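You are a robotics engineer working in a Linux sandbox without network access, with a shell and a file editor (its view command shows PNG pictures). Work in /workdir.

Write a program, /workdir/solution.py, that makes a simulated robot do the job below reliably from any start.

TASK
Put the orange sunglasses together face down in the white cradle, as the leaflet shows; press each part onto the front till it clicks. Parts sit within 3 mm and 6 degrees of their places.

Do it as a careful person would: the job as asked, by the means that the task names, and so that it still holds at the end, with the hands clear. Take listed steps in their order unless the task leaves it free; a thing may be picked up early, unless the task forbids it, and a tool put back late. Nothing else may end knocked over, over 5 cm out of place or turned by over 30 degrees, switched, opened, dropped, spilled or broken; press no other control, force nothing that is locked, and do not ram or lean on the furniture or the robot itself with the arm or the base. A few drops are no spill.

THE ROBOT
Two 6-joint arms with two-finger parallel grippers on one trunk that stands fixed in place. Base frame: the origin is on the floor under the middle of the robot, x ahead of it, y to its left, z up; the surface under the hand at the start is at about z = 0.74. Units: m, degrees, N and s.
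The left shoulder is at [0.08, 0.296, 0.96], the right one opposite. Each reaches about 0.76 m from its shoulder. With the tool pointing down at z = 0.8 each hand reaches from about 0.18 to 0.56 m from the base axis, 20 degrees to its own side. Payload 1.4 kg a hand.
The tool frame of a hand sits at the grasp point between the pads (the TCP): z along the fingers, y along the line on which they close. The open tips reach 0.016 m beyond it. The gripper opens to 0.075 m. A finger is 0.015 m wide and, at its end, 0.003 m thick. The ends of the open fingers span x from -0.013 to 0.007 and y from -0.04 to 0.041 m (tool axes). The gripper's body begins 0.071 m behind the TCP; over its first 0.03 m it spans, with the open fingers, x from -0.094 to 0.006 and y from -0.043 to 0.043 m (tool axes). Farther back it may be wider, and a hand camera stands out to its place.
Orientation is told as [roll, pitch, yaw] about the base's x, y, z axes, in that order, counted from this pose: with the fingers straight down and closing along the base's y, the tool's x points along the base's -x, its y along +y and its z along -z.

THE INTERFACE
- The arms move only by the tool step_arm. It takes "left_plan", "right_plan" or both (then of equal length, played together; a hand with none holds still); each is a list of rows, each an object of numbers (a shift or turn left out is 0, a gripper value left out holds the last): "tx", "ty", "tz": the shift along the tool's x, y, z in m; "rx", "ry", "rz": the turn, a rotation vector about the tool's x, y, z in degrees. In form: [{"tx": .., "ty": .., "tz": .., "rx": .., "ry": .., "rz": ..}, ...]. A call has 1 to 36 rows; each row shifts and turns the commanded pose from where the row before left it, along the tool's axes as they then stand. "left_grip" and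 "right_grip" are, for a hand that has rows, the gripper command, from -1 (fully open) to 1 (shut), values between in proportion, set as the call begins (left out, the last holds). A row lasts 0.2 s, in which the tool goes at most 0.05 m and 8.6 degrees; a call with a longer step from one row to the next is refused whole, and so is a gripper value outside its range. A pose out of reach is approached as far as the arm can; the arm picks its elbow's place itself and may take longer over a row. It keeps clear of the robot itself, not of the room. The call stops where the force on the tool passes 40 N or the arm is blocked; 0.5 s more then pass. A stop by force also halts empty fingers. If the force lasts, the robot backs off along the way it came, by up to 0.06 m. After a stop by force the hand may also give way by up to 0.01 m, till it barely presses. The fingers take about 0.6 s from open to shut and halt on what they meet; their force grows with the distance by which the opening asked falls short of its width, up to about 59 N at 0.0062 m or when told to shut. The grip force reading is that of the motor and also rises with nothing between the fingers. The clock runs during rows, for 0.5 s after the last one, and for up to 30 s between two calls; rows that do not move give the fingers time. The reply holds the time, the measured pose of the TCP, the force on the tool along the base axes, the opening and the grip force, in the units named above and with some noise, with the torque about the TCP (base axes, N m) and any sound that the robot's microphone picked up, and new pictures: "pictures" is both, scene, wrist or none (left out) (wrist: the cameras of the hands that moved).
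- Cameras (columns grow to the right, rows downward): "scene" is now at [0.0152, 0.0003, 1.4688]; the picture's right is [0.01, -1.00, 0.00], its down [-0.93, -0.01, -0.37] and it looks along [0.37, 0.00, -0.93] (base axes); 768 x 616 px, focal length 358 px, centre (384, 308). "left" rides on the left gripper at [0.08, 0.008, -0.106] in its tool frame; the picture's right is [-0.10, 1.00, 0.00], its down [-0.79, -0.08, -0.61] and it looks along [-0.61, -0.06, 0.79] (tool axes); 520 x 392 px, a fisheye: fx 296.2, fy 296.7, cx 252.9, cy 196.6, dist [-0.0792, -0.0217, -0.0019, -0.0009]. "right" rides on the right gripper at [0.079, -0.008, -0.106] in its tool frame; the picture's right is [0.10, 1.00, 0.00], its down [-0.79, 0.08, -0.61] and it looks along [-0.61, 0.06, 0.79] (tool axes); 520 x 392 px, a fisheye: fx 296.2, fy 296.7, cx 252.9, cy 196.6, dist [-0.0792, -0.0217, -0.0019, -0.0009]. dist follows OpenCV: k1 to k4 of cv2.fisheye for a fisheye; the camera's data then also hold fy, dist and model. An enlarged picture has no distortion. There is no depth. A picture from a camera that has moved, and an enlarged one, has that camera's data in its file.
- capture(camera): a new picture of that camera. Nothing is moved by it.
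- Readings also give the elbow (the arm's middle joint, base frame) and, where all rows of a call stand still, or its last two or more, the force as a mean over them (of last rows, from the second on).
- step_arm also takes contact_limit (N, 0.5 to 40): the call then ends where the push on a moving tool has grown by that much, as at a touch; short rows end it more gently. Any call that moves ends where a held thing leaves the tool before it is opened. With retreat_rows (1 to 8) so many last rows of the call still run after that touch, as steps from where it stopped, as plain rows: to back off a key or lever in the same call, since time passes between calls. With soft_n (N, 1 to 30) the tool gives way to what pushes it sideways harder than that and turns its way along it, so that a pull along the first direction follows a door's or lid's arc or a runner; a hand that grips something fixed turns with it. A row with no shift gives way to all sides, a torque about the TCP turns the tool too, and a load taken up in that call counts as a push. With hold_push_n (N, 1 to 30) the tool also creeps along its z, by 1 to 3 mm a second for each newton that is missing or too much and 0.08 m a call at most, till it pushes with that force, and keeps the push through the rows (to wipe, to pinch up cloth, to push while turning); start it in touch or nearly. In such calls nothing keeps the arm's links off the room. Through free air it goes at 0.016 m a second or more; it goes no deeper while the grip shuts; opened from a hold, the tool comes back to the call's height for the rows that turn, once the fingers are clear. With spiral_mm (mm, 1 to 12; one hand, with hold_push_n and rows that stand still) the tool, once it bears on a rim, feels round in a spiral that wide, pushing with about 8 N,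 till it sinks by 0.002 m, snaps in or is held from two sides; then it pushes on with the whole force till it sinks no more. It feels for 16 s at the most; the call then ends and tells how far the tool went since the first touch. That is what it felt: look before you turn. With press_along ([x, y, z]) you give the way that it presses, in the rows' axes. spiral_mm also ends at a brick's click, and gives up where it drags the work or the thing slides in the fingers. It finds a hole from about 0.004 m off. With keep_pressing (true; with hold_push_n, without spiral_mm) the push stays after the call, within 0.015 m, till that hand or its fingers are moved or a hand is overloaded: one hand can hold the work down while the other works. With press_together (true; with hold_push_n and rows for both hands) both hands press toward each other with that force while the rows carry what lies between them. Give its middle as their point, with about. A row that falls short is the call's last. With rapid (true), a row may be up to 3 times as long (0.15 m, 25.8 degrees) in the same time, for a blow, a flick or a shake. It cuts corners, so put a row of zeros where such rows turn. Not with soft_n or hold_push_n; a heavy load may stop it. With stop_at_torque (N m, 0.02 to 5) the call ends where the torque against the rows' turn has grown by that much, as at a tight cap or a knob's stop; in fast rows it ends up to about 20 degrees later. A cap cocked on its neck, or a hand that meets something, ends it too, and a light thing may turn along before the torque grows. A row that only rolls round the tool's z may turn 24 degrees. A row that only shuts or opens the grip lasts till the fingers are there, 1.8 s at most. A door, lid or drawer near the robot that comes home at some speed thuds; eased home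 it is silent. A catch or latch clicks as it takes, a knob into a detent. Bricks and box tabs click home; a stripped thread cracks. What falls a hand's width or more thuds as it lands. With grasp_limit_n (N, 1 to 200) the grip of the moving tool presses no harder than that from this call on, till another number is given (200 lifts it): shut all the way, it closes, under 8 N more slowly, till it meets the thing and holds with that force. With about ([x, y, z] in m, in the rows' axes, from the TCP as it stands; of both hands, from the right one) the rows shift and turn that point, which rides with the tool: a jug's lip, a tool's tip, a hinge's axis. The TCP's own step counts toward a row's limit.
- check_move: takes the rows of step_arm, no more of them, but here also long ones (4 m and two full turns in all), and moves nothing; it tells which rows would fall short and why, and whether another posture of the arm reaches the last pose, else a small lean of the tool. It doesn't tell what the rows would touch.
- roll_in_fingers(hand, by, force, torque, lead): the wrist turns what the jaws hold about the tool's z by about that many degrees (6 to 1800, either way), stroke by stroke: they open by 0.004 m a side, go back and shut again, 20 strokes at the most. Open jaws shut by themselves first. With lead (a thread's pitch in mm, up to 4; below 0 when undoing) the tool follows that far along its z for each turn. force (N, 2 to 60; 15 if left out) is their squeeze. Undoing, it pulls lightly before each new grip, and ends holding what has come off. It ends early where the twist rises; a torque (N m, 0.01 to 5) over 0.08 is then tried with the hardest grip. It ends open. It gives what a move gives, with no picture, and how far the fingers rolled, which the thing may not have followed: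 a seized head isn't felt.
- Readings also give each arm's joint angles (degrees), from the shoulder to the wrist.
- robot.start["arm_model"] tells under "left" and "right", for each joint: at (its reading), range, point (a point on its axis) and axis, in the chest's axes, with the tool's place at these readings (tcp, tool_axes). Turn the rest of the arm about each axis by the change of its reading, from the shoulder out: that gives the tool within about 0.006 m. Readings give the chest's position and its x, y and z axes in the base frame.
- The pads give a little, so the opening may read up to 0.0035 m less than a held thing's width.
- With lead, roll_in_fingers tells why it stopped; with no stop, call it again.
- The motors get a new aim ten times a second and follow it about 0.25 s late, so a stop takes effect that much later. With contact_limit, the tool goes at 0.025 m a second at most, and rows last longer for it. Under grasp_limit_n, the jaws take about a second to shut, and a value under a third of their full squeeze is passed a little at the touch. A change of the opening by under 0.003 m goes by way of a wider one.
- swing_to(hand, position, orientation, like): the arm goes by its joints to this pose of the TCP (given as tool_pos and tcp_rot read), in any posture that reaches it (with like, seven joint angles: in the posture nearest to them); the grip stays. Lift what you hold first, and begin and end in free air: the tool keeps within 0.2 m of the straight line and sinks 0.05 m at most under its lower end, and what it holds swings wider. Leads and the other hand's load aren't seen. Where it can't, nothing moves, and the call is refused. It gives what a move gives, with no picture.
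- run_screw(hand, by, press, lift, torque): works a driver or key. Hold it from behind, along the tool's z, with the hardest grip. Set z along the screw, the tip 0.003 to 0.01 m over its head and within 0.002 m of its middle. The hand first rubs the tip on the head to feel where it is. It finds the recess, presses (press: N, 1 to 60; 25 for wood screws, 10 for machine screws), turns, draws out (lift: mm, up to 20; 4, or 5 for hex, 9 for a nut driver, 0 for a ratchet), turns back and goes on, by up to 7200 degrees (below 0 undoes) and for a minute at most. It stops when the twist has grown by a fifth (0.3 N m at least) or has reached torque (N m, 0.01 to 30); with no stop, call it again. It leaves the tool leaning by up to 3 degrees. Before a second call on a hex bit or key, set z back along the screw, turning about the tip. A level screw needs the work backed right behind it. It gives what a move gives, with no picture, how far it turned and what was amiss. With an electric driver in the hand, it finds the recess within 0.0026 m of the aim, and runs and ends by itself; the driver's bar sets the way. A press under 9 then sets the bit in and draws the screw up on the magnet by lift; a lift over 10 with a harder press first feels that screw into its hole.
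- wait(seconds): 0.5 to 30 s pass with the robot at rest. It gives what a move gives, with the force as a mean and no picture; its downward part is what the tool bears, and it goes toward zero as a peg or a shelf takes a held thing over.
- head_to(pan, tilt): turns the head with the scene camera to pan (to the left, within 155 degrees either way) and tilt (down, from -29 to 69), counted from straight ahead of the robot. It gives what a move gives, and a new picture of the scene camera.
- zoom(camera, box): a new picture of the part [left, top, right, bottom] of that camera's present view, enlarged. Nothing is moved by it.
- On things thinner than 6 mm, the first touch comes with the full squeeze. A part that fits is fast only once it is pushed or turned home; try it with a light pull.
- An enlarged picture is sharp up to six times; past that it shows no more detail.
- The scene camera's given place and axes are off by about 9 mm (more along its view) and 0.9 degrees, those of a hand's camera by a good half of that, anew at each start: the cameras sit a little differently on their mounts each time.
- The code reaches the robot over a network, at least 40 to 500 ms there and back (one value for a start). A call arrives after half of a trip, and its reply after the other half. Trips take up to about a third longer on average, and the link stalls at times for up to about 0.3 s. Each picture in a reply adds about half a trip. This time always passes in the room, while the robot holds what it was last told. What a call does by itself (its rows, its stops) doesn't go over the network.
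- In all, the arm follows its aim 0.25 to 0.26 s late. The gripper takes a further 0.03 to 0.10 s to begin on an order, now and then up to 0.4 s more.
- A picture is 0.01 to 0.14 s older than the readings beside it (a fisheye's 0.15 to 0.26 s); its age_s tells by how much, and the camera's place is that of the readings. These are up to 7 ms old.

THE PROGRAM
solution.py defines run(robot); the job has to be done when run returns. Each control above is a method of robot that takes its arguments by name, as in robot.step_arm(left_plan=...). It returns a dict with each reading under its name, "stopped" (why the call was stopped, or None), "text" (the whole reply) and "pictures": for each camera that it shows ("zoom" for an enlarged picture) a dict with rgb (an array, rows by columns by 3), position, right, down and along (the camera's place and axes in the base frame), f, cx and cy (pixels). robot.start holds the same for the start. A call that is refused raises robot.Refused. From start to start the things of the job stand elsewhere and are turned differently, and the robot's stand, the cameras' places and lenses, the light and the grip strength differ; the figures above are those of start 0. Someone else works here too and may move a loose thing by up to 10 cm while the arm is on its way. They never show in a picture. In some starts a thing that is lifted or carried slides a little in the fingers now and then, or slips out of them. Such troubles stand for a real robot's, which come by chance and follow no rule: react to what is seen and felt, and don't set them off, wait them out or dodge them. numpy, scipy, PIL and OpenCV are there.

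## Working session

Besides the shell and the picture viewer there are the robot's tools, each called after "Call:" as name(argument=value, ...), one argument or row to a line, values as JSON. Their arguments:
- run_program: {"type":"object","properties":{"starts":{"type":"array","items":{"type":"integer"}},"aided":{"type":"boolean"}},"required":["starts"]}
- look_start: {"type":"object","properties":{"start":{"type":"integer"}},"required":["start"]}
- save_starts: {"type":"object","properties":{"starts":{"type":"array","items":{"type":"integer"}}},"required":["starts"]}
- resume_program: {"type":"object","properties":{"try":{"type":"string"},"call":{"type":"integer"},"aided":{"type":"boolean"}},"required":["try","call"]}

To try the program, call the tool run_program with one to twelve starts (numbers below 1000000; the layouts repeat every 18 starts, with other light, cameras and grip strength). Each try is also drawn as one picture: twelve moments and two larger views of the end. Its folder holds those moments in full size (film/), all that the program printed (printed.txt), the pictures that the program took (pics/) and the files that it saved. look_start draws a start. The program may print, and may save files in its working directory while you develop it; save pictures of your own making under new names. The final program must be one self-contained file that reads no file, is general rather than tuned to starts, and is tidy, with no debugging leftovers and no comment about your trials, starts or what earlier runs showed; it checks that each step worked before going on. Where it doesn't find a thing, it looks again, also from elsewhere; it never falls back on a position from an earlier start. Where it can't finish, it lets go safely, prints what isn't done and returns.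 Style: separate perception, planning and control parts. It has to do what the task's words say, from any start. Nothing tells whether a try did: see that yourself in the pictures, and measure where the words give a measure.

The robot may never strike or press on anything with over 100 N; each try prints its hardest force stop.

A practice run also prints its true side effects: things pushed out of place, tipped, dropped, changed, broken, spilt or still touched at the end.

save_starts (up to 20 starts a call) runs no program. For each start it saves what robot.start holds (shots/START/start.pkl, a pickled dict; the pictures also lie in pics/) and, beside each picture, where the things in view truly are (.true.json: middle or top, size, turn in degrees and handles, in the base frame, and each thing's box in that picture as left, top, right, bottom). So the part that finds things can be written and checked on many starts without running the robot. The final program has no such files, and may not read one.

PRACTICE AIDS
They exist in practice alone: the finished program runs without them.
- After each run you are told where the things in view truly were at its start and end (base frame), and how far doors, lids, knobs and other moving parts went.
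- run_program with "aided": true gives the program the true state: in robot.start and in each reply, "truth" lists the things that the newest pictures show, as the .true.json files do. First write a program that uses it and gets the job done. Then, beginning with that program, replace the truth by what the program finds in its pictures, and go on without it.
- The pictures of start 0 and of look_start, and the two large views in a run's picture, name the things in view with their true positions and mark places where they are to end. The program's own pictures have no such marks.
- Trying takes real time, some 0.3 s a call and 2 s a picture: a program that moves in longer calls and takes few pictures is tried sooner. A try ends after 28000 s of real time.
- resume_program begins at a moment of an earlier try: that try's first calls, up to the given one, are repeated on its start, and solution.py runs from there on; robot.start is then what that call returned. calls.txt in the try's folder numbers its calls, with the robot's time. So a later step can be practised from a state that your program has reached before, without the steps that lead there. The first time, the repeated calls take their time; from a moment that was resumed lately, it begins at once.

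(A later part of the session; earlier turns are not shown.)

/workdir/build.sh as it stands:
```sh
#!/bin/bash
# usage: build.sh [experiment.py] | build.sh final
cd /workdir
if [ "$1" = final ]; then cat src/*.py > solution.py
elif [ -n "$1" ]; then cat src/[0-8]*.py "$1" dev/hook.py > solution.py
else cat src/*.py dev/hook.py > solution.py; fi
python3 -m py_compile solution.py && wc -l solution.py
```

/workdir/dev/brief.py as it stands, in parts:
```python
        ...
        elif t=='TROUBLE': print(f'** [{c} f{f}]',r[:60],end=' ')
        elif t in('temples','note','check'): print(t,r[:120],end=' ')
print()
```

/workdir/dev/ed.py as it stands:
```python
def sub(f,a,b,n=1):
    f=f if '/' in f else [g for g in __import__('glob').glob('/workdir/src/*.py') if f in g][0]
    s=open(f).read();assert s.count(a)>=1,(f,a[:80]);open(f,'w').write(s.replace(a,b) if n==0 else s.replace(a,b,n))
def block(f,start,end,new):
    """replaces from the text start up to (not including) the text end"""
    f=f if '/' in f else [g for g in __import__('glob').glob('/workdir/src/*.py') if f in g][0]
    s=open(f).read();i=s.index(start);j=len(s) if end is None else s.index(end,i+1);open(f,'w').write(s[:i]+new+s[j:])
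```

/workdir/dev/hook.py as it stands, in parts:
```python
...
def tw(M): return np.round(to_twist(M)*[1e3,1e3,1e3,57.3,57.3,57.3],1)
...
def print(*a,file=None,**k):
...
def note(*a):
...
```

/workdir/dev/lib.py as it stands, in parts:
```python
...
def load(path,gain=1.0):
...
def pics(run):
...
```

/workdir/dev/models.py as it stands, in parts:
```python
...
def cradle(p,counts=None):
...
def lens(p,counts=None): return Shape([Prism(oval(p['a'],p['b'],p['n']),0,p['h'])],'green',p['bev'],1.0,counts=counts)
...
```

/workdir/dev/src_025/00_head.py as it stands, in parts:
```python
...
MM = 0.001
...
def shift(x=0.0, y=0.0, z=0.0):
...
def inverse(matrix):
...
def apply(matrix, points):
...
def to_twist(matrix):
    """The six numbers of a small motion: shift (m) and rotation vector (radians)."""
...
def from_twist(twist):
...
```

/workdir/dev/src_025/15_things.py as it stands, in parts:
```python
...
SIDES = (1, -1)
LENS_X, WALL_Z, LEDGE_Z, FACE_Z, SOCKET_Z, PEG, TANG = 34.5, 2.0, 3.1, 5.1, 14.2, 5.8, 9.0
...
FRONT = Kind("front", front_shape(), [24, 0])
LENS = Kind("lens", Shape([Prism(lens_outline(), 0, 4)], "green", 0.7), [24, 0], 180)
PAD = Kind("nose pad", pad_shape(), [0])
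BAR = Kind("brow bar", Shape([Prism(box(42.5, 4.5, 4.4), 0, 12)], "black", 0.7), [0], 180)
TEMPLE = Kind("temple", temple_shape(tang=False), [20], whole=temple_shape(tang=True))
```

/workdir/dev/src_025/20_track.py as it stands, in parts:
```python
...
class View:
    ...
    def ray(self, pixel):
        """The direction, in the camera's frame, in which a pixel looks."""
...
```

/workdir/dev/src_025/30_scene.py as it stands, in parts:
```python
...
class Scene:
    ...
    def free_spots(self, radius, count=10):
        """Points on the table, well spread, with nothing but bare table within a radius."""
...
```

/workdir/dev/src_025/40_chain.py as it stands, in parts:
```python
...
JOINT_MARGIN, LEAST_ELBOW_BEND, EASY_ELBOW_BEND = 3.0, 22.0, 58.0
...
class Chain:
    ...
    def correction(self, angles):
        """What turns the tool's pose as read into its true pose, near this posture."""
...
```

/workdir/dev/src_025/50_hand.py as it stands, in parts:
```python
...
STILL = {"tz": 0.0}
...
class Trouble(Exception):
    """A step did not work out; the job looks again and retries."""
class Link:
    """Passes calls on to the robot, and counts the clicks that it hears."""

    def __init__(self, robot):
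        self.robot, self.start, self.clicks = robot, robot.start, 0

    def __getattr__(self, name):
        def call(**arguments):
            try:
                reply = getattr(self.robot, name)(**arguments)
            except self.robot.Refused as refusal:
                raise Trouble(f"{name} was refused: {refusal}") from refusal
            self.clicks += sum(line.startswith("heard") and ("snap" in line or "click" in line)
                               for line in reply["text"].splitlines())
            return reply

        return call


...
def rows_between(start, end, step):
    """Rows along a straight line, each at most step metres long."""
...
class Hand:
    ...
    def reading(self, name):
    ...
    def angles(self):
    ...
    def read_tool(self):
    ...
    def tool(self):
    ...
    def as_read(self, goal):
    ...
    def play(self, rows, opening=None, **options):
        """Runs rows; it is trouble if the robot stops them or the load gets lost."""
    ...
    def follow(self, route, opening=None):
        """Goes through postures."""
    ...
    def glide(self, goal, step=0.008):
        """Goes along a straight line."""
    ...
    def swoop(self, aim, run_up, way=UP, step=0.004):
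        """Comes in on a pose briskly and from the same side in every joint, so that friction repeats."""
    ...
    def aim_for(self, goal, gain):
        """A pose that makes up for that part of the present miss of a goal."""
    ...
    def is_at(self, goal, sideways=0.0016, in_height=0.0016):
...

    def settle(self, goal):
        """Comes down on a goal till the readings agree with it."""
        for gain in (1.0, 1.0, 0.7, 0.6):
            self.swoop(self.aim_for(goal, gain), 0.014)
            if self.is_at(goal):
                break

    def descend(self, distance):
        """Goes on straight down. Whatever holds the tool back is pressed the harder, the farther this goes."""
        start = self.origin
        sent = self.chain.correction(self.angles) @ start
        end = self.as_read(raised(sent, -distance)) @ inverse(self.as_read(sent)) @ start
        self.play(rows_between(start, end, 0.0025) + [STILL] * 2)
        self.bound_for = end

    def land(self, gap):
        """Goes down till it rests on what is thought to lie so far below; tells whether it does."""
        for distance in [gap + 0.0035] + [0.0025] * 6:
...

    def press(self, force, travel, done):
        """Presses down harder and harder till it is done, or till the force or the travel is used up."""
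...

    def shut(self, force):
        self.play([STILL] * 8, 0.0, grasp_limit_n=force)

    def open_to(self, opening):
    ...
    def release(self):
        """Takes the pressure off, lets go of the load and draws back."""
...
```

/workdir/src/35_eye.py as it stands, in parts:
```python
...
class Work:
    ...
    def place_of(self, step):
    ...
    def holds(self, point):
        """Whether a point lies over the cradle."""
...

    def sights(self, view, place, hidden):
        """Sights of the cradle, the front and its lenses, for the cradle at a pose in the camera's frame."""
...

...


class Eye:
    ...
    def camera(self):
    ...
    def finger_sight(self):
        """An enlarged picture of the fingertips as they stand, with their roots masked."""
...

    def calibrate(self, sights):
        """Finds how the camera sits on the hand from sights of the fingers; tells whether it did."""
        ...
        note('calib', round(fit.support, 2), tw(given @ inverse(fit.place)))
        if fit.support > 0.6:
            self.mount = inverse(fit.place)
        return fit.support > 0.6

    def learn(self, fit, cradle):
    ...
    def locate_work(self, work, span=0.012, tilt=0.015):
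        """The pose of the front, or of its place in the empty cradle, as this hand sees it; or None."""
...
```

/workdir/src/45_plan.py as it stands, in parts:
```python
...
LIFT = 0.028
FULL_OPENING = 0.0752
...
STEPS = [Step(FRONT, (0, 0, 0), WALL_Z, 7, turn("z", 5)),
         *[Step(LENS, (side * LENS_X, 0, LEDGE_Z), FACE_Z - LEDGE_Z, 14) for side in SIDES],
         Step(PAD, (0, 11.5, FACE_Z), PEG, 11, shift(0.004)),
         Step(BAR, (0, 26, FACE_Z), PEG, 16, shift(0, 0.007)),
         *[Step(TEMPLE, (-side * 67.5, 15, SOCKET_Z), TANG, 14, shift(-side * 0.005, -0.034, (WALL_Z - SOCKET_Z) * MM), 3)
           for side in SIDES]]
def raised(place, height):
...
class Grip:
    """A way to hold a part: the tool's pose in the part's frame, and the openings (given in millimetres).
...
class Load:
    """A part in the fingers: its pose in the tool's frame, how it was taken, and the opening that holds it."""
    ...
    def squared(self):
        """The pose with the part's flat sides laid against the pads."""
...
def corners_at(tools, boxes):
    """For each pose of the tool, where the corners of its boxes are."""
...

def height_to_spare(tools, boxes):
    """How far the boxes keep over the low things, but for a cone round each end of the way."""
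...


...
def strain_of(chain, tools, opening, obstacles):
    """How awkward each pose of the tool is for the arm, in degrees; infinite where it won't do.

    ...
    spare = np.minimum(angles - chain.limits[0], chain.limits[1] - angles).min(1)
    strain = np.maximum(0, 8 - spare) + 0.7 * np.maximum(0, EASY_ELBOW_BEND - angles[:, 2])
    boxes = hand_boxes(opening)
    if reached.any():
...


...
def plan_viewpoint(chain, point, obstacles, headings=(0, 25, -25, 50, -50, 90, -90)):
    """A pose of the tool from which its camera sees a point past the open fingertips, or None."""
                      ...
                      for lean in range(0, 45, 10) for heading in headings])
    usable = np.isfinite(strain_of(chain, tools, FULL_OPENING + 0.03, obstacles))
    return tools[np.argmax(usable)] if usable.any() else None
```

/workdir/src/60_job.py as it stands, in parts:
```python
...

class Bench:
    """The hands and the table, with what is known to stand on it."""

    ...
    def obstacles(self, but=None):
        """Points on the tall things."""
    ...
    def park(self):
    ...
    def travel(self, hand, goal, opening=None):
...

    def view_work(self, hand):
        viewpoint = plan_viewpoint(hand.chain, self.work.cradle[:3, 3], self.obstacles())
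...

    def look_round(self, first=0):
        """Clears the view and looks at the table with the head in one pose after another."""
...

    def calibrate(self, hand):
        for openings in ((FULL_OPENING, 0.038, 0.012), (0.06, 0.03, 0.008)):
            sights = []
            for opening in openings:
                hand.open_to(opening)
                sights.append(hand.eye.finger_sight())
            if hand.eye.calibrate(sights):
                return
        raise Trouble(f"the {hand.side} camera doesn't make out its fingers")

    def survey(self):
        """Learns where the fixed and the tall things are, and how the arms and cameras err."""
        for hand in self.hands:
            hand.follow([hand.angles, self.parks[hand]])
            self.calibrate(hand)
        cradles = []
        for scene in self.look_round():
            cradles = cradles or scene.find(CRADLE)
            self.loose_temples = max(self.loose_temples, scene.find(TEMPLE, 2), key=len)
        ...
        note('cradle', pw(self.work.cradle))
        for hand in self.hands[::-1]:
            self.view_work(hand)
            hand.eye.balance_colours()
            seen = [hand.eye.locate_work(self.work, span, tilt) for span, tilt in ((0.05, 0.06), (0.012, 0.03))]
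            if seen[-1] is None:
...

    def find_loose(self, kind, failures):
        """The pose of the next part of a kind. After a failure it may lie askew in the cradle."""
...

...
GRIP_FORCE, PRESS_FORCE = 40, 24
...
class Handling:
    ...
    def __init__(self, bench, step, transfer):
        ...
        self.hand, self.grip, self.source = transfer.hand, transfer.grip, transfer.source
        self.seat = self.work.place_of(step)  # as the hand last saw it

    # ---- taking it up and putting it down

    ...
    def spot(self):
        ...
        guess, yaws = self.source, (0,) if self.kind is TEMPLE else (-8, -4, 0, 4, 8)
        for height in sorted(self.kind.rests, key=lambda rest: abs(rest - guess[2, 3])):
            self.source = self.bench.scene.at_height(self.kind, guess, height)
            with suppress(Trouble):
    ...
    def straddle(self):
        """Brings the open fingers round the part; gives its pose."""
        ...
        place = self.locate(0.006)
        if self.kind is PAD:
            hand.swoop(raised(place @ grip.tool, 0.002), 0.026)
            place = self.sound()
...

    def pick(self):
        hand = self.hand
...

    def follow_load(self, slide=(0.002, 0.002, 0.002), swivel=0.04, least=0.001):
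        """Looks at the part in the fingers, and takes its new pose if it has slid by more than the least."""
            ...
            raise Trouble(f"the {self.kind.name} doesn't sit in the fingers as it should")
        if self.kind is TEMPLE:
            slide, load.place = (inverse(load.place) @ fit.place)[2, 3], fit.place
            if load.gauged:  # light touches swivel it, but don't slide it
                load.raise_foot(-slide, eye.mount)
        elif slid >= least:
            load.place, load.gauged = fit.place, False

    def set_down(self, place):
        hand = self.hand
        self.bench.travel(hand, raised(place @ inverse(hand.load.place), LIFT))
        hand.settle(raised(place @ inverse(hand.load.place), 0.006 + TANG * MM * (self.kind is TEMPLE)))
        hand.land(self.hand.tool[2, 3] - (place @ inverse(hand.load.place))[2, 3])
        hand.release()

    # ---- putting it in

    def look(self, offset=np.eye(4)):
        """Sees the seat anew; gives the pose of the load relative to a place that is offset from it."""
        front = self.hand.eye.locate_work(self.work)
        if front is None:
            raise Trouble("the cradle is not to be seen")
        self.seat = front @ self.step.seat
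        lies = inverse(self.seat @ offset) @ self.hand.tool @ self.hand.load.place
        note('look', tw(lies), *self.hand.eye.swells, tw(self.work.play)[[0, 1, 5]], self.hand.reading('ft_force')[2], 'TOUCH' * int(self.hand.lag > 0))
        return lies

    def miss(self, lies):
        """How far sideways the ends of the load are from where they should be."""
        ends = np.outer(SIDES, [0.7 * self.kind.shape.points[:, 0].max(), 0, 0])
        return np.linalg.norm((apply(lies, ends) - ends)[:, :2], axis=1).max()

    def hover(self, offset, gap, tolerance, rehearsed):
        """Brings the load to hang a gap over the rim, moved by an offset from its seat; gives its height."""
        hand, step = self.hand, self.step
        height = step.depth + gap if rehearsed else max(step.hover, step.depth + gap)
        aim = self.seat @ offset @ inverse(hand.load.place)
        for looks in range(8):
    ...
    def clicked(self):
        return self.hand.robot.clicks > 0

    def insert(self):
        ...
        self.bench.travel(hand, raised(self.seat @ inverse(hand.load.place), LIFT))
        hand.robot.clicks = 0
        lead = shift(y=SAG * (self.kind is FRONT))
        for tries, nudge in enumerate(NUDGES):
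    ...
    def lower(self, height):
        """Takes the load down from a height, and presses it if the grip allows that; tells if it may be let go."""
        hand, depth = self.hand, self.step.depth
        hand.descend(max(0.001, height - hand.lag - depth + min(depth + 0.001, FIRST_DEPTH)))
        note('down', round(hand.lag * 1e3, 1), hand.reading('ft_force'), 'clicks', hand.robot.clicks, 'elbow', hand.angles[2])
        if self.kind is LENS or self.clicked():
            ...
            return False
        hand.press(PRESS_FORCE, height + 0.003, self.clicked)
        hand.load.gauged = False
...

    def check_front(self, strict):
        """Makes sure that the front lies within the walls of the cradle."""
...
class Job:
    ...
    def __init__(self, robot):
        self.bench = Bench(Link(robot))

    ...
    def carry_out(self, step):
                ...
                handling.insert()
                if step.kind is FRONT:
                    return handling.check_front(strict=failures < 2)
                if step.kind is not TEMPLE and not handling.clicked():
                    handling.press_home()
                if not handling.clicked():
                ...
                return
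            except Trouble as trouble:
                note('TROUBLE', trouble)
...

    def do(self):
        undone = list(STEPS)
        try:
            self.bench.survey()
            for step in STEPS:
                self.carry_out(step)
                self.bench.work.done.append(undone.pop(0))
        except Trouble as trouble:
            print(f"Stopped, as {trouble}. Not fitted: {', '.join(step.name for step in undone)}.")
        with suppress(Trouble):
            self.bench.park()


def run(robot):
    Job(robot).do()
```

View /workdir/pics/t2.png

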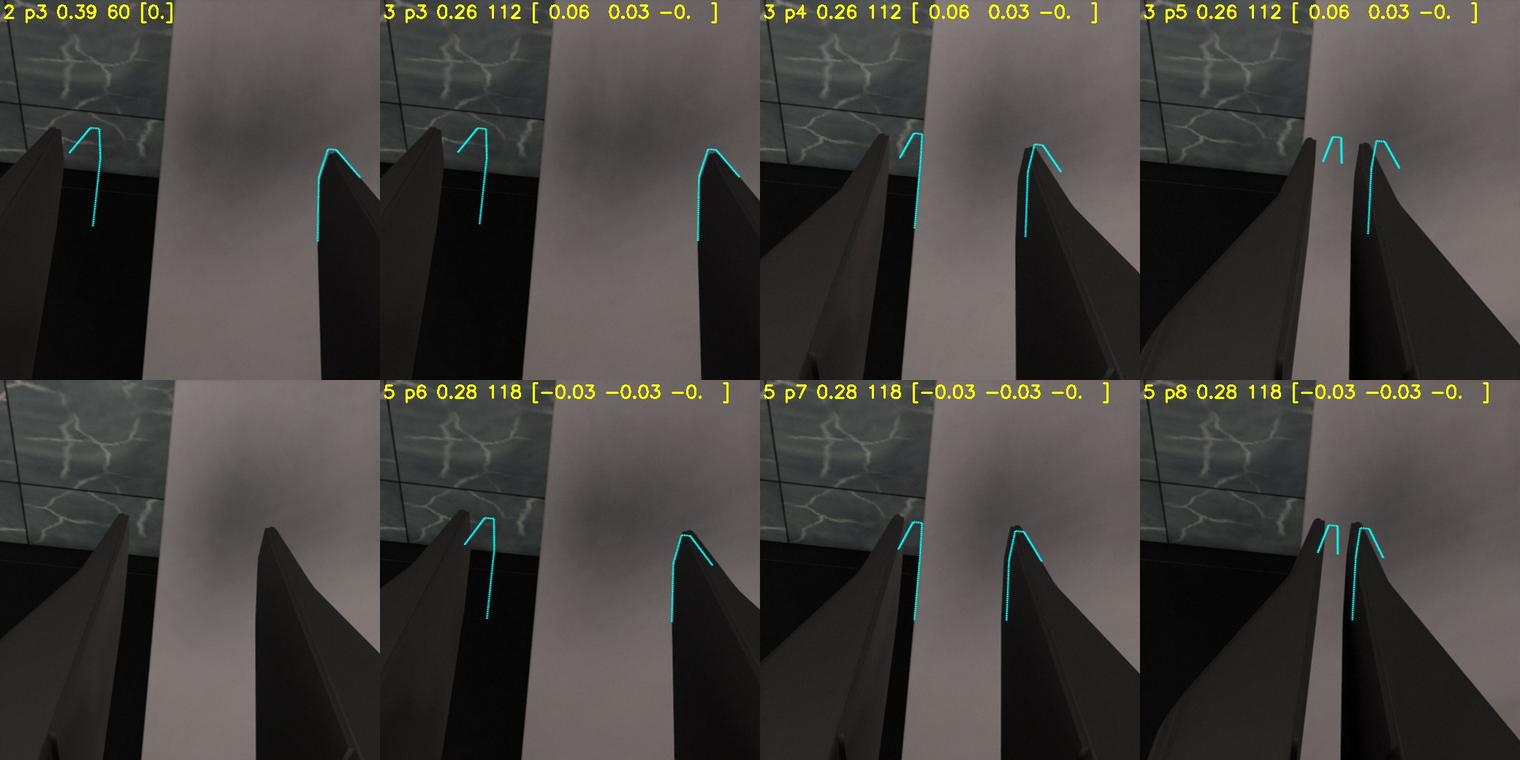

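View /workdir/pics/t1.png

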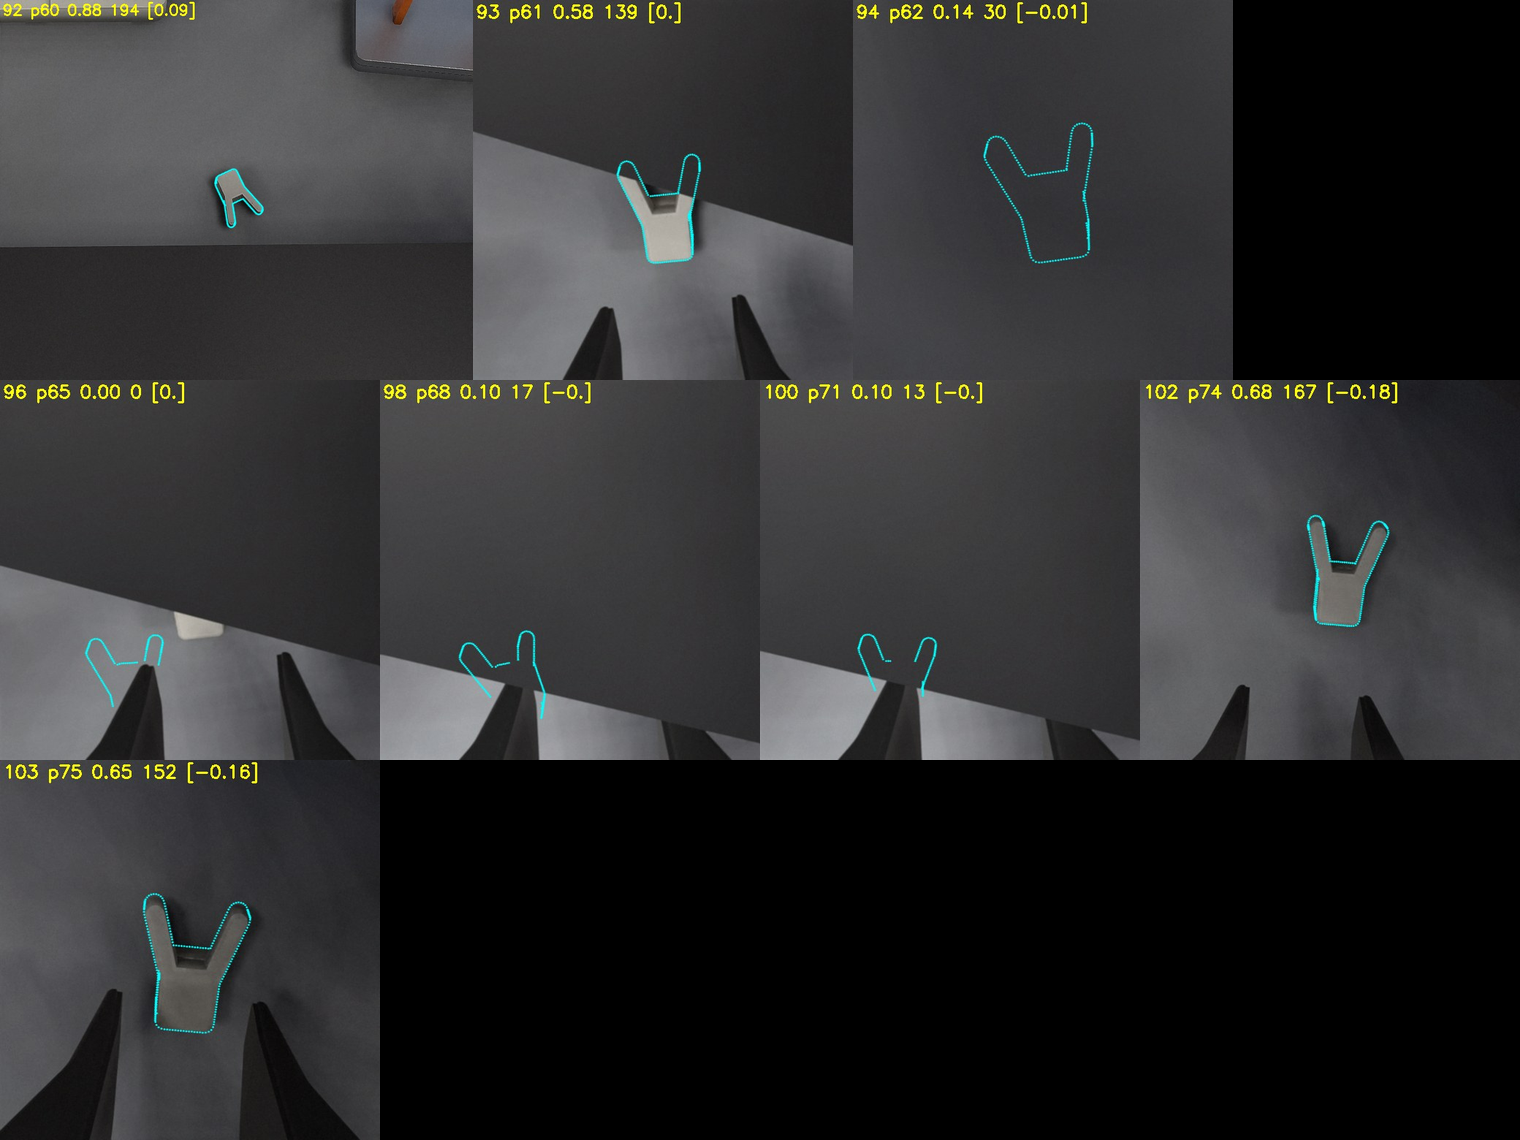

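```bash
cd /workdir && awk '$1>=273 && $1<=298' runs/026_start27/trace.txt | cut -c1-190;  awk '$1>=141 && $1<=160' runs/026_start27/trace.txt | cut -c1-190
```

```text
274 step_arm left {'left_plan': 6} t 624.9 [0.3809, 0.0354, 0.7833] [0.4, -0.6, 5.6] 0.0085 37.9 None []
276 step_arm left {'left_plan': 4} t 627.1 [0.3805, 0.0355, 0.7821] [-1.1, 0.5, 12.7] 0.0085 37.8 None []
277 step_arm left {'left_plan': 4} t 628.6 [0.3805, 0.0362, 0.7806] [1.4, -1.2, 19.4] 0.0083 37.4 None ['heard: snap']
278 step_arm left {'left_plan': 3} t 630.0 [0.3804, 0.0356, 0.7819] [-3.0, 4.2, 8.2] 0.0085 37.1 None ['heard: pop']
279 step_arm left {'left_plan': 4, 'left_grip': 0.59} t 632.1 [0.3827, 0.0352, 0.7831] [1.2, -0.4, 1.7] 0.0153 0.0 None []
280 step_arm left {'left_plan': 6} t 634.0 [0.3819, 0.0367, 0.8025] [0.4, 0.2, -2.8] 0.0155 0.1 None []
281 step_arm left {'left_plan': 28} t 640.3 [0.2251, 0.5, 0.9591] [1.0, 1.8, -0.5] 0.0155 0.0 None []
285 step_arm right {'right_plan': 28, 'right_grip': 0.18} t 649.4 [0.2592, -0.17, 0.9152] [1.1, -1.1, 1.0] 0.0311 0.1 None []
287 step_arm right {'right_plan': 12} t 653.0 [0.2686, -0.1658, 0.9194] [0.2, 0.3, 1.4] 0.0311 0.0 None []
289 step_arm right {'right_plan': 18} t 657.7 [0.3119, -0.1699, 0.8449] [-1.0, 0.3, 1.2] 0.0311 0.0 None []
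291 step_arm right {'right_plan': 25} t 663.8 [0.3084, -0.1726, 0.8442] [-1.1, 1.1, 1.7] 0.0311 0.0 None []
293 step_arm right {'right_plan': 8, 'grasp_limit_n': 40, 'right_grip': 1.0} t 667.5 [0.3086, -0.1724, 0.8431] [-0.2, 1.7, 0.5] 0.0041 53.3 None []
294 step_arm right {'right_plan': 6} t 669.4 [0.3098, -0.1722, 0.8708] [-0.4, 1.7, -1.7] 0.0041 53.2 None []
296 step_arm right {'right_plan': 27} t 675.9 [0.3596, 0.1292, 0.8898] [-3.5, -6.6, -1.2] 0.0041 53.1 None []
142 step_arm left {'left_plan': 36, 'left_grip': 0.28} t 313.0 [0.2482, -0.0429, 0.818] [-2.0, 2.4, 0.5] 0.027 0.1 None []
143 step_arm left {'left_plan': 4, 'left_grip': 0.28} t 314.5 [0.2186, -0.0688, 0.8085] [-1.4, 2.9, 2.0] 0.027 0.1 None []
145 step_arm left {'left_plan': 12} t 318.1 [0.2221, -0.0737, 0.7757] [-0.8, 0.7, 2.0] 0.027 0.1 None []
146 step_arm left {'left_plan': 12} t 321.3 [0.218, -0.0712, 0.7739] [-0.2, 0.2, 1.0] 0.027 0.0 None []
148 step_arm left {'left_plan': 2} t 322.9 [0.218, -0.0713, 0.7738] [-0.1, -0.5, 1.8] 0.027 0.1 None []
149 step_arm left {'left_plan': 4, 'left_grip': 0.28} t 324.4 [0.2179, -0.0712, 0.7737] [-1.1, 0.4, 2.3] 0.027 0.0 None []
150 step_arm left {'left_plan': 8} t 326.7 [0.2184, -0.07, 0.8151] [0.1, -0.5, -1.9] 0.027 0.0 None []
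151 step_arm left {'left_plan': 36} t 334.7 [0.2516, 0.4838, 0.9503] [2.2, 0.3, -1.9] 0.027 0.1 None []
152 step_arm left {'left_plan': 4} t 336.2 [0.2277, 0.5016, 0.9573] [2.9, 2.1, 1.2] 0.027 0.0 None []
155 step_arm left {'left_plan': 36, 'left_grip': 0.28} t 347.2 [0.2267, -0.0568, 0.8135] [-2.4, 2.8, 1.7] 0.027 0.1 None []
156 step_arm left {'left_plan': 3, 'left_grip': 0.28} t 348.5 [0.2111, -0.0675, 0.8087] [-1.5, 3.7, 0.5] 0.027 0.0 None []
158 step_arm left {'left_plan': 2} t 350.0 [0.2112, -0.0676, 0.8087] [-1.5, 2.4, 1.2] 0.027 0.0 None []
159 step_arm left {'left_plan': 4, 'left_grip': 0.28} t 351.5 [0.2112, -0.0677, 0.8087] [-0.6, 2.7, 1.5] 0.027 0.1 None []
160 step_arm left {'left_plan': 8} t 353.9 [0.2121, -0.0691, 0.8495] [0.5, -1.0, -2.1] 0.027 0.0 None []
```

```bash
cd /workdir && grep -ho "heard: [a-z ,]*" runs/*/trace.txt | sort | uniq -c; grep -H -B2 -A1 "pop" runs/*/trace.txt | cut -c1-190; python3 dev/fits.py 026_start27 390 185 197 301 p108 p118
```

```text
      4 heard: pop
      1 heard: pop, pop
     90 heard: snap
runs/017_start5/trace.txt-159 step_arm right {'right_plan': 8, 'hold_push_n': 18, 'press_along': [0.07, -0.01, 1.0]} t 327.2 [0.4178, 0.051, 0.7886] [1.9, 0.3, 21.0] 0.012 31.8 None []
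runs/017_start5/trace.txt-161 step_arm right {'right_plan': 8, 'hold_push_n': 18, 'press_along': [0.07, -0.02, 1.0], 'spiral_mm': 4} t 339.5 [0.4206, 0.0485, 0.7854] [4.3, 3.7, 5.7] 0.012 31
runs/017_start5/trace.txt:163 step_arm right {'right_plan': 4, 'right_grip': 0.49} t 341.5 [0.4232, 0.0512, 0.7861] [2.5, 0.0, 3.7] 0.019 0.0 None ['heard: pop']
runs/017_start5/trace.txt-164 step_arm right {'right_plan': 6} t 343.4 [0.4187, 0.0474, 0.8057] [0.7, -0.3, -2.5] 0.019 0.2 None []
--
runs/023_start1/trace.txt-238 step_arm right {'right_plan': 13} t 476.2 [0.3692, -0.0472, 0.7918] [-1.9, -1.1, 1.5] 0.0125 31.4 None []
runs/023_start1/trace.txt-240 step_arm right {'right_plan': 6} t 478.4 [0.3691, -0.0467, 0.7837] [0.2, -1.1, 3.6] 0.0125 31.1 None ['heard: snap']
runs/023_start1/trace.txt:241 step_arm right {'right_plan': 4, 'right_grip': 0.48} t 480.8 [0.3694, -0.047, 0.785] [1.2, -0.8, 2.3] 0.019 0.1 None ['heard: pop, pop']
runs/023_start1/trace.txt-242 step_arm right {'right_plan': 6} t 482.5 [0.3691, -0.0469, 0.8073] [1.3, 0.1, -1.8] 0.0195 0.0 None []
--
runs/024_start21/trace.txt-228 step_arm left {'left_plan': 4} t 448.4 [0.4798, 0.0825, 0.7811] [-1.7, -0.5, 18.2] 0.0084 37.6 None []
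runs/024_start21/trace.txt-229 step_arm left {'left_plan': 4} t 449.9 [0.4795, 0.0825, 0.78] [0.0, -3.1, 23.7] 0.0084 37.9 None ['heard: snap']
runs/024_start21/trace.txt:230 step_arm left {'left_plan': 4} t 451.5 [0.4801, 0.0824, 0.783] [-5.7, 1.7, 8.6] 0.0084 37.9 None ['heard: pop']
runs/024_start21/trace.txt-231 step_arm left {'left_plan': 4, 'left_grip': 0.59} t 453.0 [0.4823, 0.082, 0.7832] [-4.1, 2.3, 7.2] 0.0153 0.2 None []
--
runs/025_start40/trace.txt-217 step_arm left {'left_plan': 6} t 446.2 [0.4339, 0.0937, 0.7864] [-1.8, 0.0, 6.2] 0.0082 40.6 None []
runs/025_start40/trace.txt-219 step_arm left {'left_plan': 4} t 448.2 [0.4338, 0.0932, 0.7846] [-1.4, 0.4, 9.5] 0.0082 40.6 None ['heard: snap']
runs/025_start40/trace.txt:220 step_arm left {'left_plan': 3} t 449.5 [0.434, 0.0931, 0.7853] [-5.1, 2.5, 3.9] 0.0082 41.1 None ['heard: pop']
runs/025_start40/trace.txt-221 step_arm left {'left_plan': 4, 'left_grip': 0.6} t 451.1 [0.4352, 0.0926, 0.7855] [4.4, -3.8, 7.0] 0.0152 0.0 None ['heard: snap']
--
runs/026_start27/trace.txt-276 step_arm left {'left_plan': 4} t 627.1 [0.3805, 0.0355, 0.7821] [-1.1, 0.5, 12.7] 0.0085 37.8 None []
runs/026_start27/trace.txt-277 step_arm left {'left_plan': 4} t 628.6 [0.3805, 0.0362, 0.7806] [1.4, -1.2, 19.4] 0.0083 37.4 None ['heard: snap']
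runs/026_start27/trace.txt:278 step_arm left {'left_plan': 3} t 630.0 [0.3804, 0.0356, 0.7819] [-3.0, 4.2, 8.2] 0.0085 37.1 None ['heard: pop']
runs/026_start27/trace.txt-279 step_arm left {'left_plan': 4, 'left_grip': 0.59} t 632.1 [0.3827, 0.0352, 0.7831] [1.2, -0.4, 1.7] 0.0153 0.0 None []
```

View /workdir/runs/026_start27/film.png

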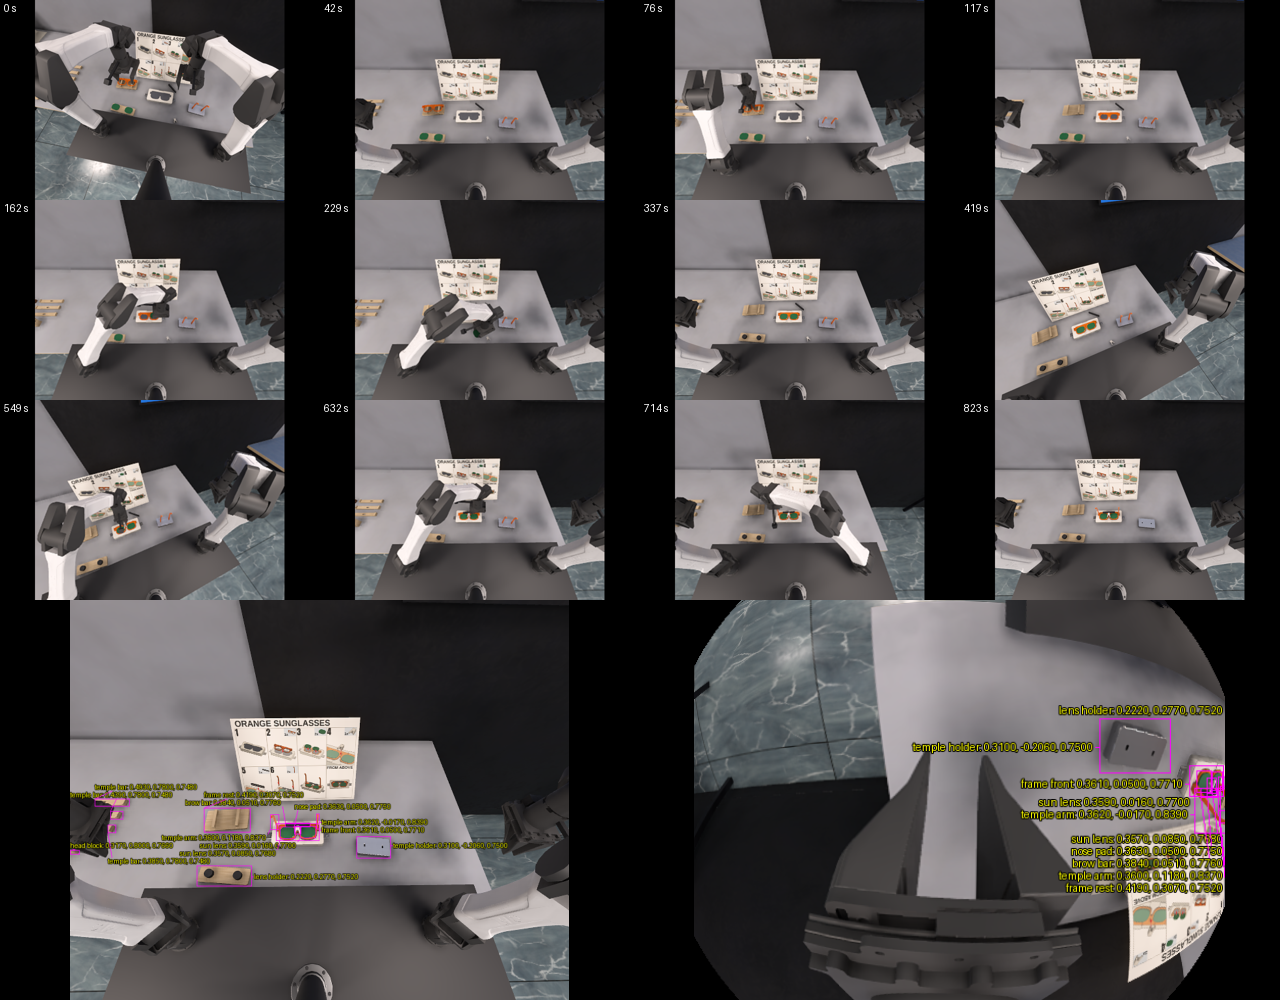

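```bash
cd /workdir && cat > /tmp/pl.py <<'E'
exec(open('/workdir/dev/lib.py').read())
P=pics('026_start27');rows=[]
for p,pts in ((61,[(0,132),(380,245)]),(65,[(0,186),(380,285)]),(68,[(0,275),(380,360)]),(71,[(0,272),(380,357)]),(60,[(0,247),(473,242)]),(62,[])):
    v=load(P[p]);k=v.size[1]/380
    print(p,v.camera[:3,3].round(3))
    for u in pts:
        r=v.camera[:3,:3]@v.ray(np.array(u)*k);c=v.camera[:3,3]
        print('   x at z=.85,.87,.89,.9:',[round(c[0]+r[0]*(z-c[2])/r[2],4) for z in(.85,.87,.89,.90)])
E
python3 /tmp/pl.py; cat dev/x_body.py | head -40
```

```text
61 [ 0.146 -0.095  0.916]
   x at z=.85,.87,.89,.9: [np.float64(0.1702), np.float64(0.1628), np.float64(0.1553), np.float64(0.1516)]
   x at z=.85,.87,.89,.9: [np.float64(0.1685), np.float64(0.1616), np.float64(0.1547), np.float64(0.1512)]
65 [ 0.137 -0.092  0.917]
   x at z=.85,.87,.89,.9: [np.float64(0.1707), np.float64(0.1607), np.float64(0.1506), np.float64(0.1456)]
   x at z=.85,.87,.89,.9: [np.float64(0.169), np.float64(0.1595), np.float64(0.15), np.float64(0.1452)]
68 [ 0.13  -0.094  0.916]
   x at z=.85,.87,.89,.9: [np.float64(0.1733), np.float64(0.16), np.float64(0.1468), np.float64(0.1401)]
   x at z=.85,.87,.89,.9: [np.float64(0.1708), np.float64(0.1583), np.float64(0.1458), np.float64(0.1395)]
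71 [ 0.129 -0.094  0.916]
   x at z=.85,.87,.89,.9: [np.float64(0.1724), np.float64(0.1591), np.float64(0.1458), np.float64(0.1392)]
   x at z=.85,.87,.89,.9: [np.float64(0.1699), np.float64(0.1574), np.float64(0.1448), np.float64(0.1386)]
60 [0.031 0.    1.482]
   x at z=.85,.87,.89,.9: [np.float64(0.1653), np.float64(0.161), np.float64(0.1568), np.float64(0.1547)]
   x at z=.85,.87,.89,.9: [np.float64(0.1678), np.float64(0.1634), np.float64(0.1591), np.float64(0.157)]
62 [ 0.144 -0.098  0.881]

def run(robot):
    hand = Hand(Link(robot), "left")
    here = hand.read_tool
    for heading, lean in ((0, 0), (0, 25), (0, 50), (90, 0), (-90, 0), (-90, 25), (180, 0), (45, 0), (-45, 0), (135,0), (-135,0)):
        for y in (-0.1, 0.0, 0.1, 0.2, 0.3, 0.42):
            out = []
            for z in (0.76, 0.80, 0.85, 0.9, 0.97):
                R = turn("z", -90 + heading) @ DOWN @ turn("y", -lean)
                a, b = shift(0.38, y, z) @ R, shift(0.05, y, z) @ R
                r = robot.check_move(left_plan=[row_between(here, a), row_between(a, b)])
                print(heading, lean, y, z, r["text"].replace("\n", " | ")[:400])
```

```bash
cd /workdir && cat > /tmp/e2.py <<'E'
exec(open('/workdir/dev/ed.py').read())
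# --- link
sub('50_','"""Passes calls on to the robot, and counts the clicks that it hears."""','"""Passes calls on to the robot, and counts the parts that it hears click in and pop out."""')
sub('50_',"self.robot, self.start, self.clicks = robot, robot.start, 0","self.robot, self.start, self.clicks, self.pops = robot, robot.start, 0, 0")
sub('50_',"""            self.clicks += sum(line.startswith("heard") and ("snap" in line or "click" in line)
                               for line in reply["text"].splitlines())
""","""            heard = " ".join(line for line in reply["text"].splitlines() if line.startswith("heard"))
            self.clicks += heard.count("snap") + heard.count("click")
            self.pops += heard.count("pop")
            if 'pop' in heard: note('POP')
""")
sub('50_',"""    def settle(self, goal):
        \"\"\"Comes down on a goal till the readings agree with it.\"\"\"
        for gain in (1.0, 1.0, 0.7, 0.6):
            self.swoop(self.aim_for(goal, gain), 0.014)
            if self.is_at(goal):
""","""    def settle(self, goal):
        \"\"\"Comes down on a goal till the readings agree with it.\"\"\"
        for gain in (1.0, 1.0, 0.7, 0.6):
            self.swoop(self.aim_for(goal, gain), 0.014)
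            if self.is_at(goal):
""")
block('50_',"    def descend(self, distance):","    def land(self, gap):",'''    def push(self, motion):
        """Goes on by a small motion in the base frame. What holds the tool back is pressed the harder for it."""
        start = self.origin
        sent = self.chain.correction(self.angles) @ start
        end = self.as_read(motion @ sent) @ inverse(self.as_read(sent)) @ start
        self.play(rows_between(start, end, 0.0025) + [STILL] * 2)
        self.bound_for = end

    def descend(self, distance):
        self.push(shift(z=-distance))

''')
# --- eye
sub('35_',"""    def sights(self, view, place, hidden):""","""    def is_askew(self):
        \"\"\"Whether the front lies so far off that it rests on the cradle's wall.\"\"\"
        ends = np.outer(SIDES, [0.06, 0, 0])
        return np.abs(apply(self.play, ends) - ends).max() > 0.0017

    def sights(self, view, place, hidden):""")
sub('35_',"""        if fit.support > 0.6:
            self.mount = inverse(fit.place)
        return fit.support > 0.6
""","""        if fit.support > least:
            self.mount = inverse(fit.place)
        return fit.support > least
""")
sub('35_',"def calibrate(self, sights):","def calibrate(self, sights, least):")
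# --- plan
sub('45_',"""def height_to_spare(""","""def is_blinded(tools):
    \"\"\"For each pose of the tool, whether the top of that plate lies between its camera and its fingertips.\"\"\"
    sight = np.linspace([0.08, 0, -0.106], [0.025, 0, 0.03], 12)
    x, _, z = np.moveaxis(corners_at(tools, np.stack([sight, sight], 1)), -1, 0)
    return np.any((x < 0.172) & (z < 0.882), 1)


def height_to_spare(""")
sub('45_',"""np.maximum(0, EASY_ELBOW_BEND - angles[:, 2])
""","""np.maximum(0, EASY_ELBOW_BEND - angles[:, 2]) + 100 * is_blinded(flat)
""")
sub('45_',"""    usable = np.isfinite(strain_of(chain, tools, FULL_OPENING + 0.03, obstacles))
    return tools[np.argmax(usable)] if usable.any() else None""","""    usable = strain_of(chain, tools, FULL_OPENING + 0.03, obstacles) < 100
    return tools[np.argmax(usable)] if usable.any() else None


def plan_touch(hands, front, opening, obstacles):
    \"\"\"The hand and the pose of its tool that most easily set a fingertip on each lens, or None.\"\"\"
    grips = [Grip(0, lean, -5, LEDGE_Z + 4) for lean in range(0, 45, 5)]
    tools = np.array([front @ grip.tool for grip in grips])
    strains = np.array([strain_of(hand.chain, tools, opening, obstacles) + [0.5 * grip.slant for grip in grips]
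                        for hand in hands])
    hand, grip = np.unravel_index(np.argmin(strains), strains.shape)
    return (hands[hand], tools[grip]) if np.isfinite(strains.min()) else None""")
# --- bench
block('60_',"    def view_work(self, hand):","    def look_round(",'''    def view(self, hand, point):
        viewpoint = plan_viewpoint(hand.chain, point, self.obstacles())
        if viewpoint is None:
            raise Trouble(f"the {hand.side} hand has no place to look from")
        self.travel(hand, viewpoint, FULL_OPENING)

    def view_work(self, hand):
        self.view(hand, self.work.cradle[:3, 3])

''')
block('60_',"    def calibrate(self, hand):","        cradles = []",'''    def calibrate(self, hand):
        """Looks at the fingers against bare table, in one place after another."""
        for tries, point in enumerate(self.scene.free_spots(0.055, 3) + [self.work.cradle[:3, 3]]):
            with suppress(Trouble):
                self.view(hand, point)
                sights = []
                for opening in (FULL_OPENING, 0.038, 0.012):
                    hand.open_to(opening)
                    sights.append(hand.eye.finger_sight())
                if hand.eye.calibrate(sights, 0.85 - 0.08 * tries):
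                    return
        raise Trouble(f"the {hand.side} camera doesn't make out its fingers")

    def survey(self):
        """Learns where the fixed and the tall things are, and how the arms and cameras err."""
        for hand in self.hands:
            hand.follow([hand.angles, self.parks[hand]])
''')
sub('60_',"""        for hand in self.hands[::-1]:
            self.view_work(hand)
""","""        for hand in self.hands[::-1]:
            self.calibrate(hand)
            self.view_work(hand)
""")
sub('60_',"""    def find_loose(self, kind, failures):""","""    def recentre(self, hand):
        \"\"\"Checks that the work lies between the cradle's walls; if not, slides it back by a fingertip on each lens.\"\"\"
        work, opening = self.work, 0.036
        for tries in range(MOST_SLIDES + 1):
            self.view_work(hand)
            seen = hand.eye.locate_work(work) is not None
            note('check', tw(work.play)[[0, 1, 5]], seen)
            if seen and not work.is_askew():
                return
            planned = plan_touch(self.hands, work.cradle @ work.play, opening, self.obstacles())
            if not seen or planned is None or tries == MOST_SLIDES:
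                raise Trouble("the front isn't seen to lie between the cradle's walls")
            hand, touch = planned
            self.travel(hand, raised(touch, LIFT), opening)
            hand.eye.locate_work(work)
            hand.settle(raised(touch, 0.007))
            hand.land(hand.tool[2, 3] - touch[2, 3])
            back = -to_twist(work.play)
            back += np.r_[SLIDE_LAG * back[:3] / (np.linalg.norm(back[:3]) + 0.001), 0.2 * back[3:]]
            hand.push(work.cradle @ from_twist(back) @ inverse(work.cradle))
            note('slide', np.round(back * 1e3, 1), hand.lag, hand.reading('ft_force'))
            hand.glide(raised(hand.tool, LIFT))

    def find_loose(self, kind, failures):""")
sub('60_',"""class Bench:
""","""MOST_SLIDES, SLIDE_LAG = 6, 0.003


class Bench:
""")
# --- handling
sub('60_',"""        self.seat = self.work.place_of(step)  # as the hand last saw it
""","""        self.seat = self.work.place_of(step)  # as the hand last saw it
        self.clicks_before = self.hand.robot.clicks
""")
sub('60_',"""        for height in sorted(self.kind.rests, key=lambda rest: abs(rest - guess[2, 3])):
""","""        heights = [self.seat[2, 3]] if self.work.holds(guess[:3, 3]) else self.kind.rests
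        for height in sorted(heights, key=lambda rest: abs(rest - guess[2, 3])):
""")
sub('60_',"""        if self.kind is PAD:
            hand.swoop""","""        if self.kind is PAD and not self.work.holds(place[:3, 3]):
            hand.swoop""")
block('60_',"    def pick(self):","    def follow_load(",'''    def grasp(self):
        hand = self.hand
        place = self.straddle()
        hand.shut(GRIP_FORCE)
        if abs(hand.opening + 0.0007 - self.grip.width) > 0.0035:
            raise Trouble(f"the fingers missed the {self.kind.name}")
        hand.load = Load(self.kind, inverse(hand.tool) @ place, self.grip, place, hand.opening)
        hand.load.place = hand.load.squared()

    def pick(self):
        self.grasp()
        self.bench.loose_temples = [other for other in self.bench.loose_temples if self.kind is not TEMPLE
                                    or np.linalg.norm((other - self.source)[:3, 3]) > 0.04]
        self.hand.glide(raised(self.hand.tool, LIFT))
        self.follow_load((0.002, 0.002, 0.002 if self.kind is LENS else 0.0005), 0.015, 0.0)

''')
sub('60_',"""    def look(self, offset=np.eye(4)):
        \"\"\"Sees the seat anew; gives the pose of the load relative to a place that is offset from it.\"\"\"
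        front = self.hand.eye.locate_work(self.work)
        if front is None:
            raise Trouble("the cradle is not to be seen")
        self.seat = front @ self.step.seat
""","""    def see_front(self):
        front = self.hand.eye.locate_work(self.work)
        if front is None:
            raise Trouble("the cradle is not to be seen")
        self.seat = front @ self.step.seat
        return front

    def look(self, offset=np.eye(4)):
        \"\"\"Sees the seat anew; gives the pose of the load relative to a place that is offset from it.\"\"\"
        self.see_front()
""")
sub('60_',"return self.hand.robot.clicks > 0","return self.hand.robot.clicks > self.clicks_before")
sub('60_',"        hand.robot.clicks = 0\n","")
sub('60_',"'clicks', hand.robot.clicks, 'elbow'","'clicks', int(self.clicked()), 'elbow'")
sub('60_','"""Takes the load down from a height, and presses it if the grip allows that; tells if it may be let go."""','"""Takes the load down from a height, and presses it if it is a temple; tells whether it may be let go."""')
block('60_',"        hand.press(PRESS_FORCE, height + 0.003, self.clicked)","    def check_front(",'''        if self.kind is TEMPLE:
            hand.load.gauged = False
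            return hand.press(PRESS_FORCE, height + 0.003)
        return True

    def press_home(self, step):
        """Presses on the middle of a fitted part with the shut fingertips, which can't lever it off again."""
        hand = self.hand
        hand.open_to(0.0)
        top = step.kind.shape.points[:, 2].max() / MM + 0.6
        touch = self.see_front() @ step.seat @ Grip(self.grip.heading, self.grip.lean, -5, top).tool
        clicks = hand.robot.clicks
        hand.settle(raised(touch, 0.009))
        hand.descend(hand.tool[2, 3] - touch[2, 3] + 0.002)
        note('finger', round(hand.lag * 1e3, 1), hand.reading('ft_force'), hand.robot.clicks - clicks)
        if hand.robot.clicks == clicks:
            hand.press(PRESS_FORCE, step.depth + 0.004)
        hand.glide(raised(hand.tool, LIFT))

    def press_temple(self):
        self.source = self.seat
        self.grasp()
        self.hand.press(PRESS_FORCE, TANG * MM)
        self.hand.release()

    def secure(self):
        """Presses the part, and if need be those before it, till as many are clicked in as are fitted."""
        robot = self.hand.robot
        fitted = [self.step] + self.work.done[:0:-1]
        for step in [self.step] if self.kind is TEMPLE else fitted + [self.step]:
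            if robot.clicks - robot.pops < len(fitted):
                self.press_temple() if self.kind is TEMPLE else self.press_home(step)
        if not self.clicked():
            raise Trouble(f"the {self.step.name} didn't click")

''')
block('50_',"    def press(self, force, travel, done):","    def shut(",'''    def press(self, force, travel):
        """Presses down ever harder till something clicks, or the force or the travel is used up; tells which."""
        floor, clicks = self.read_tool[2, 3] - travel, self.robot.clicks
        while (self.robot.clicks == clicks and self.reading("ft_force")[2] < force and self.lag < force / 1200
               and self.read_tool[2, 3] > floor):
            self.descend(0.004)
            note('press', round(self.lag * 1e3, 1), self.reading('ft_force'), self.robot.clicks - clicks)
        return self.robot.clicks > clicks

''')
block('60_',"                if step.kind is FRONT:\n                    return handling.check_front","            except Trouble as trouble:",'''                if step.kind is FRONT:
                    return handling.check_front(strict=failures < 2)
                return handling.secure()
''')
block('60_',"    def do(self):","def run(robot):",'''    def do(self):
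        bench, undone = self.bench, list(STEPS)
        try:
            bench.survey()
            for step in STEPS:
                self.carry_out(step)
                bench.work.done.append(undone.pop(0))
                if step.kind is BAR:
                    with suppress(Trouble):
                        bench.recentre(bench.busy)
            bench.recentre(bench.busy)
            if self.robot.clicks - self.robot.pops < len(STEPS) - 1:
                print("A part popped out and was not heard to click in again.")
        except Trouble as trouble:
            print(f"Stopped, as {trouble}. Not fitted: {', '.join(step.name for step in undone) or 'nothing'}.")
        with suppress(Trouble):
            bench.park()


''')
sub('60_',"        self.bench = Bench(Link(robot))","        self.robot = Link(robot)\n        self.bench = Bench(self.robot)")
E
python3 /tmp/e2.py && ./build.sh && sed -i "s/elif t in('temples','note','check')/elif t in('temples','note','check','POP','slide')/" dev/brief.py && ls dev/*.py >/dev/null && sed -n 1,40p dev/t18.py
```

```text
2018 solution.py
exec(open('/workdir/dev/lib.py').read())
import re
for run in ['024_start21','023_start1','024_start22','024_start23']:
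    F=fits(run);P=pics(run);kind=None
    L=open(glob.glob(f'/workdir/runs/{run}*')[0]+'/log.txt').read().splitlines()
    for a,b in zip(L,L[1:]):
        if '==' in a: kind=[k for k in (FRONT,LENS,PAD,BAR,TEMPLE) if k.name in a][0];side=a.split('lean')[0].split()[-1]
        if '] load' in a and '] look' in b and int(b[1:].split()[0])-int(a[1:].split()[0])==1:
            pz=int(re.search(r'p(\d+)',a).group(1));p=int(re.search(r'p(\d+)',b).group(1))
            vz=load(P[pz]);vc=load(P[p]);N=vz.size[0]
            ys,xs=np.mgrid[0:N,0:N];pts=np.dstack([(np.dstack([xs,ys])-vz.centre)/vz.scale,np.ones(xs.shape)])
            w=cv2.remap(vc.rgb,vc.project(pts).astype(np.float32),None,cv2.INTER_CUBIC)
            k=vz.focal/vc.focal
            A=cv2.GaussianBlur(vz.rgb.mean(2),(0,0),k*1.2);B=cv2.GaussianBlur(w.mean(2),(0,0),k*1.0)
            out=[]
            for sl in (np.s_[20:-20,20:-20],np.s_[20:N//2,20:-20],np.s_[N//2:-20,20:-20]):
                M=np.eye(2,3,dtype=np.float32)
                try: _,M=cv2.findTransformECC(A[sl].copy(),B[sl].copy(),M,cv2.MOTION_TRANSLATION,(3,80,1e-6));out.append(np.round(M[:,2]/k,2))
                except Exception as e: out.append(None)
            print(run[-7:],side,kind.name,round(k,2),*out)
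```

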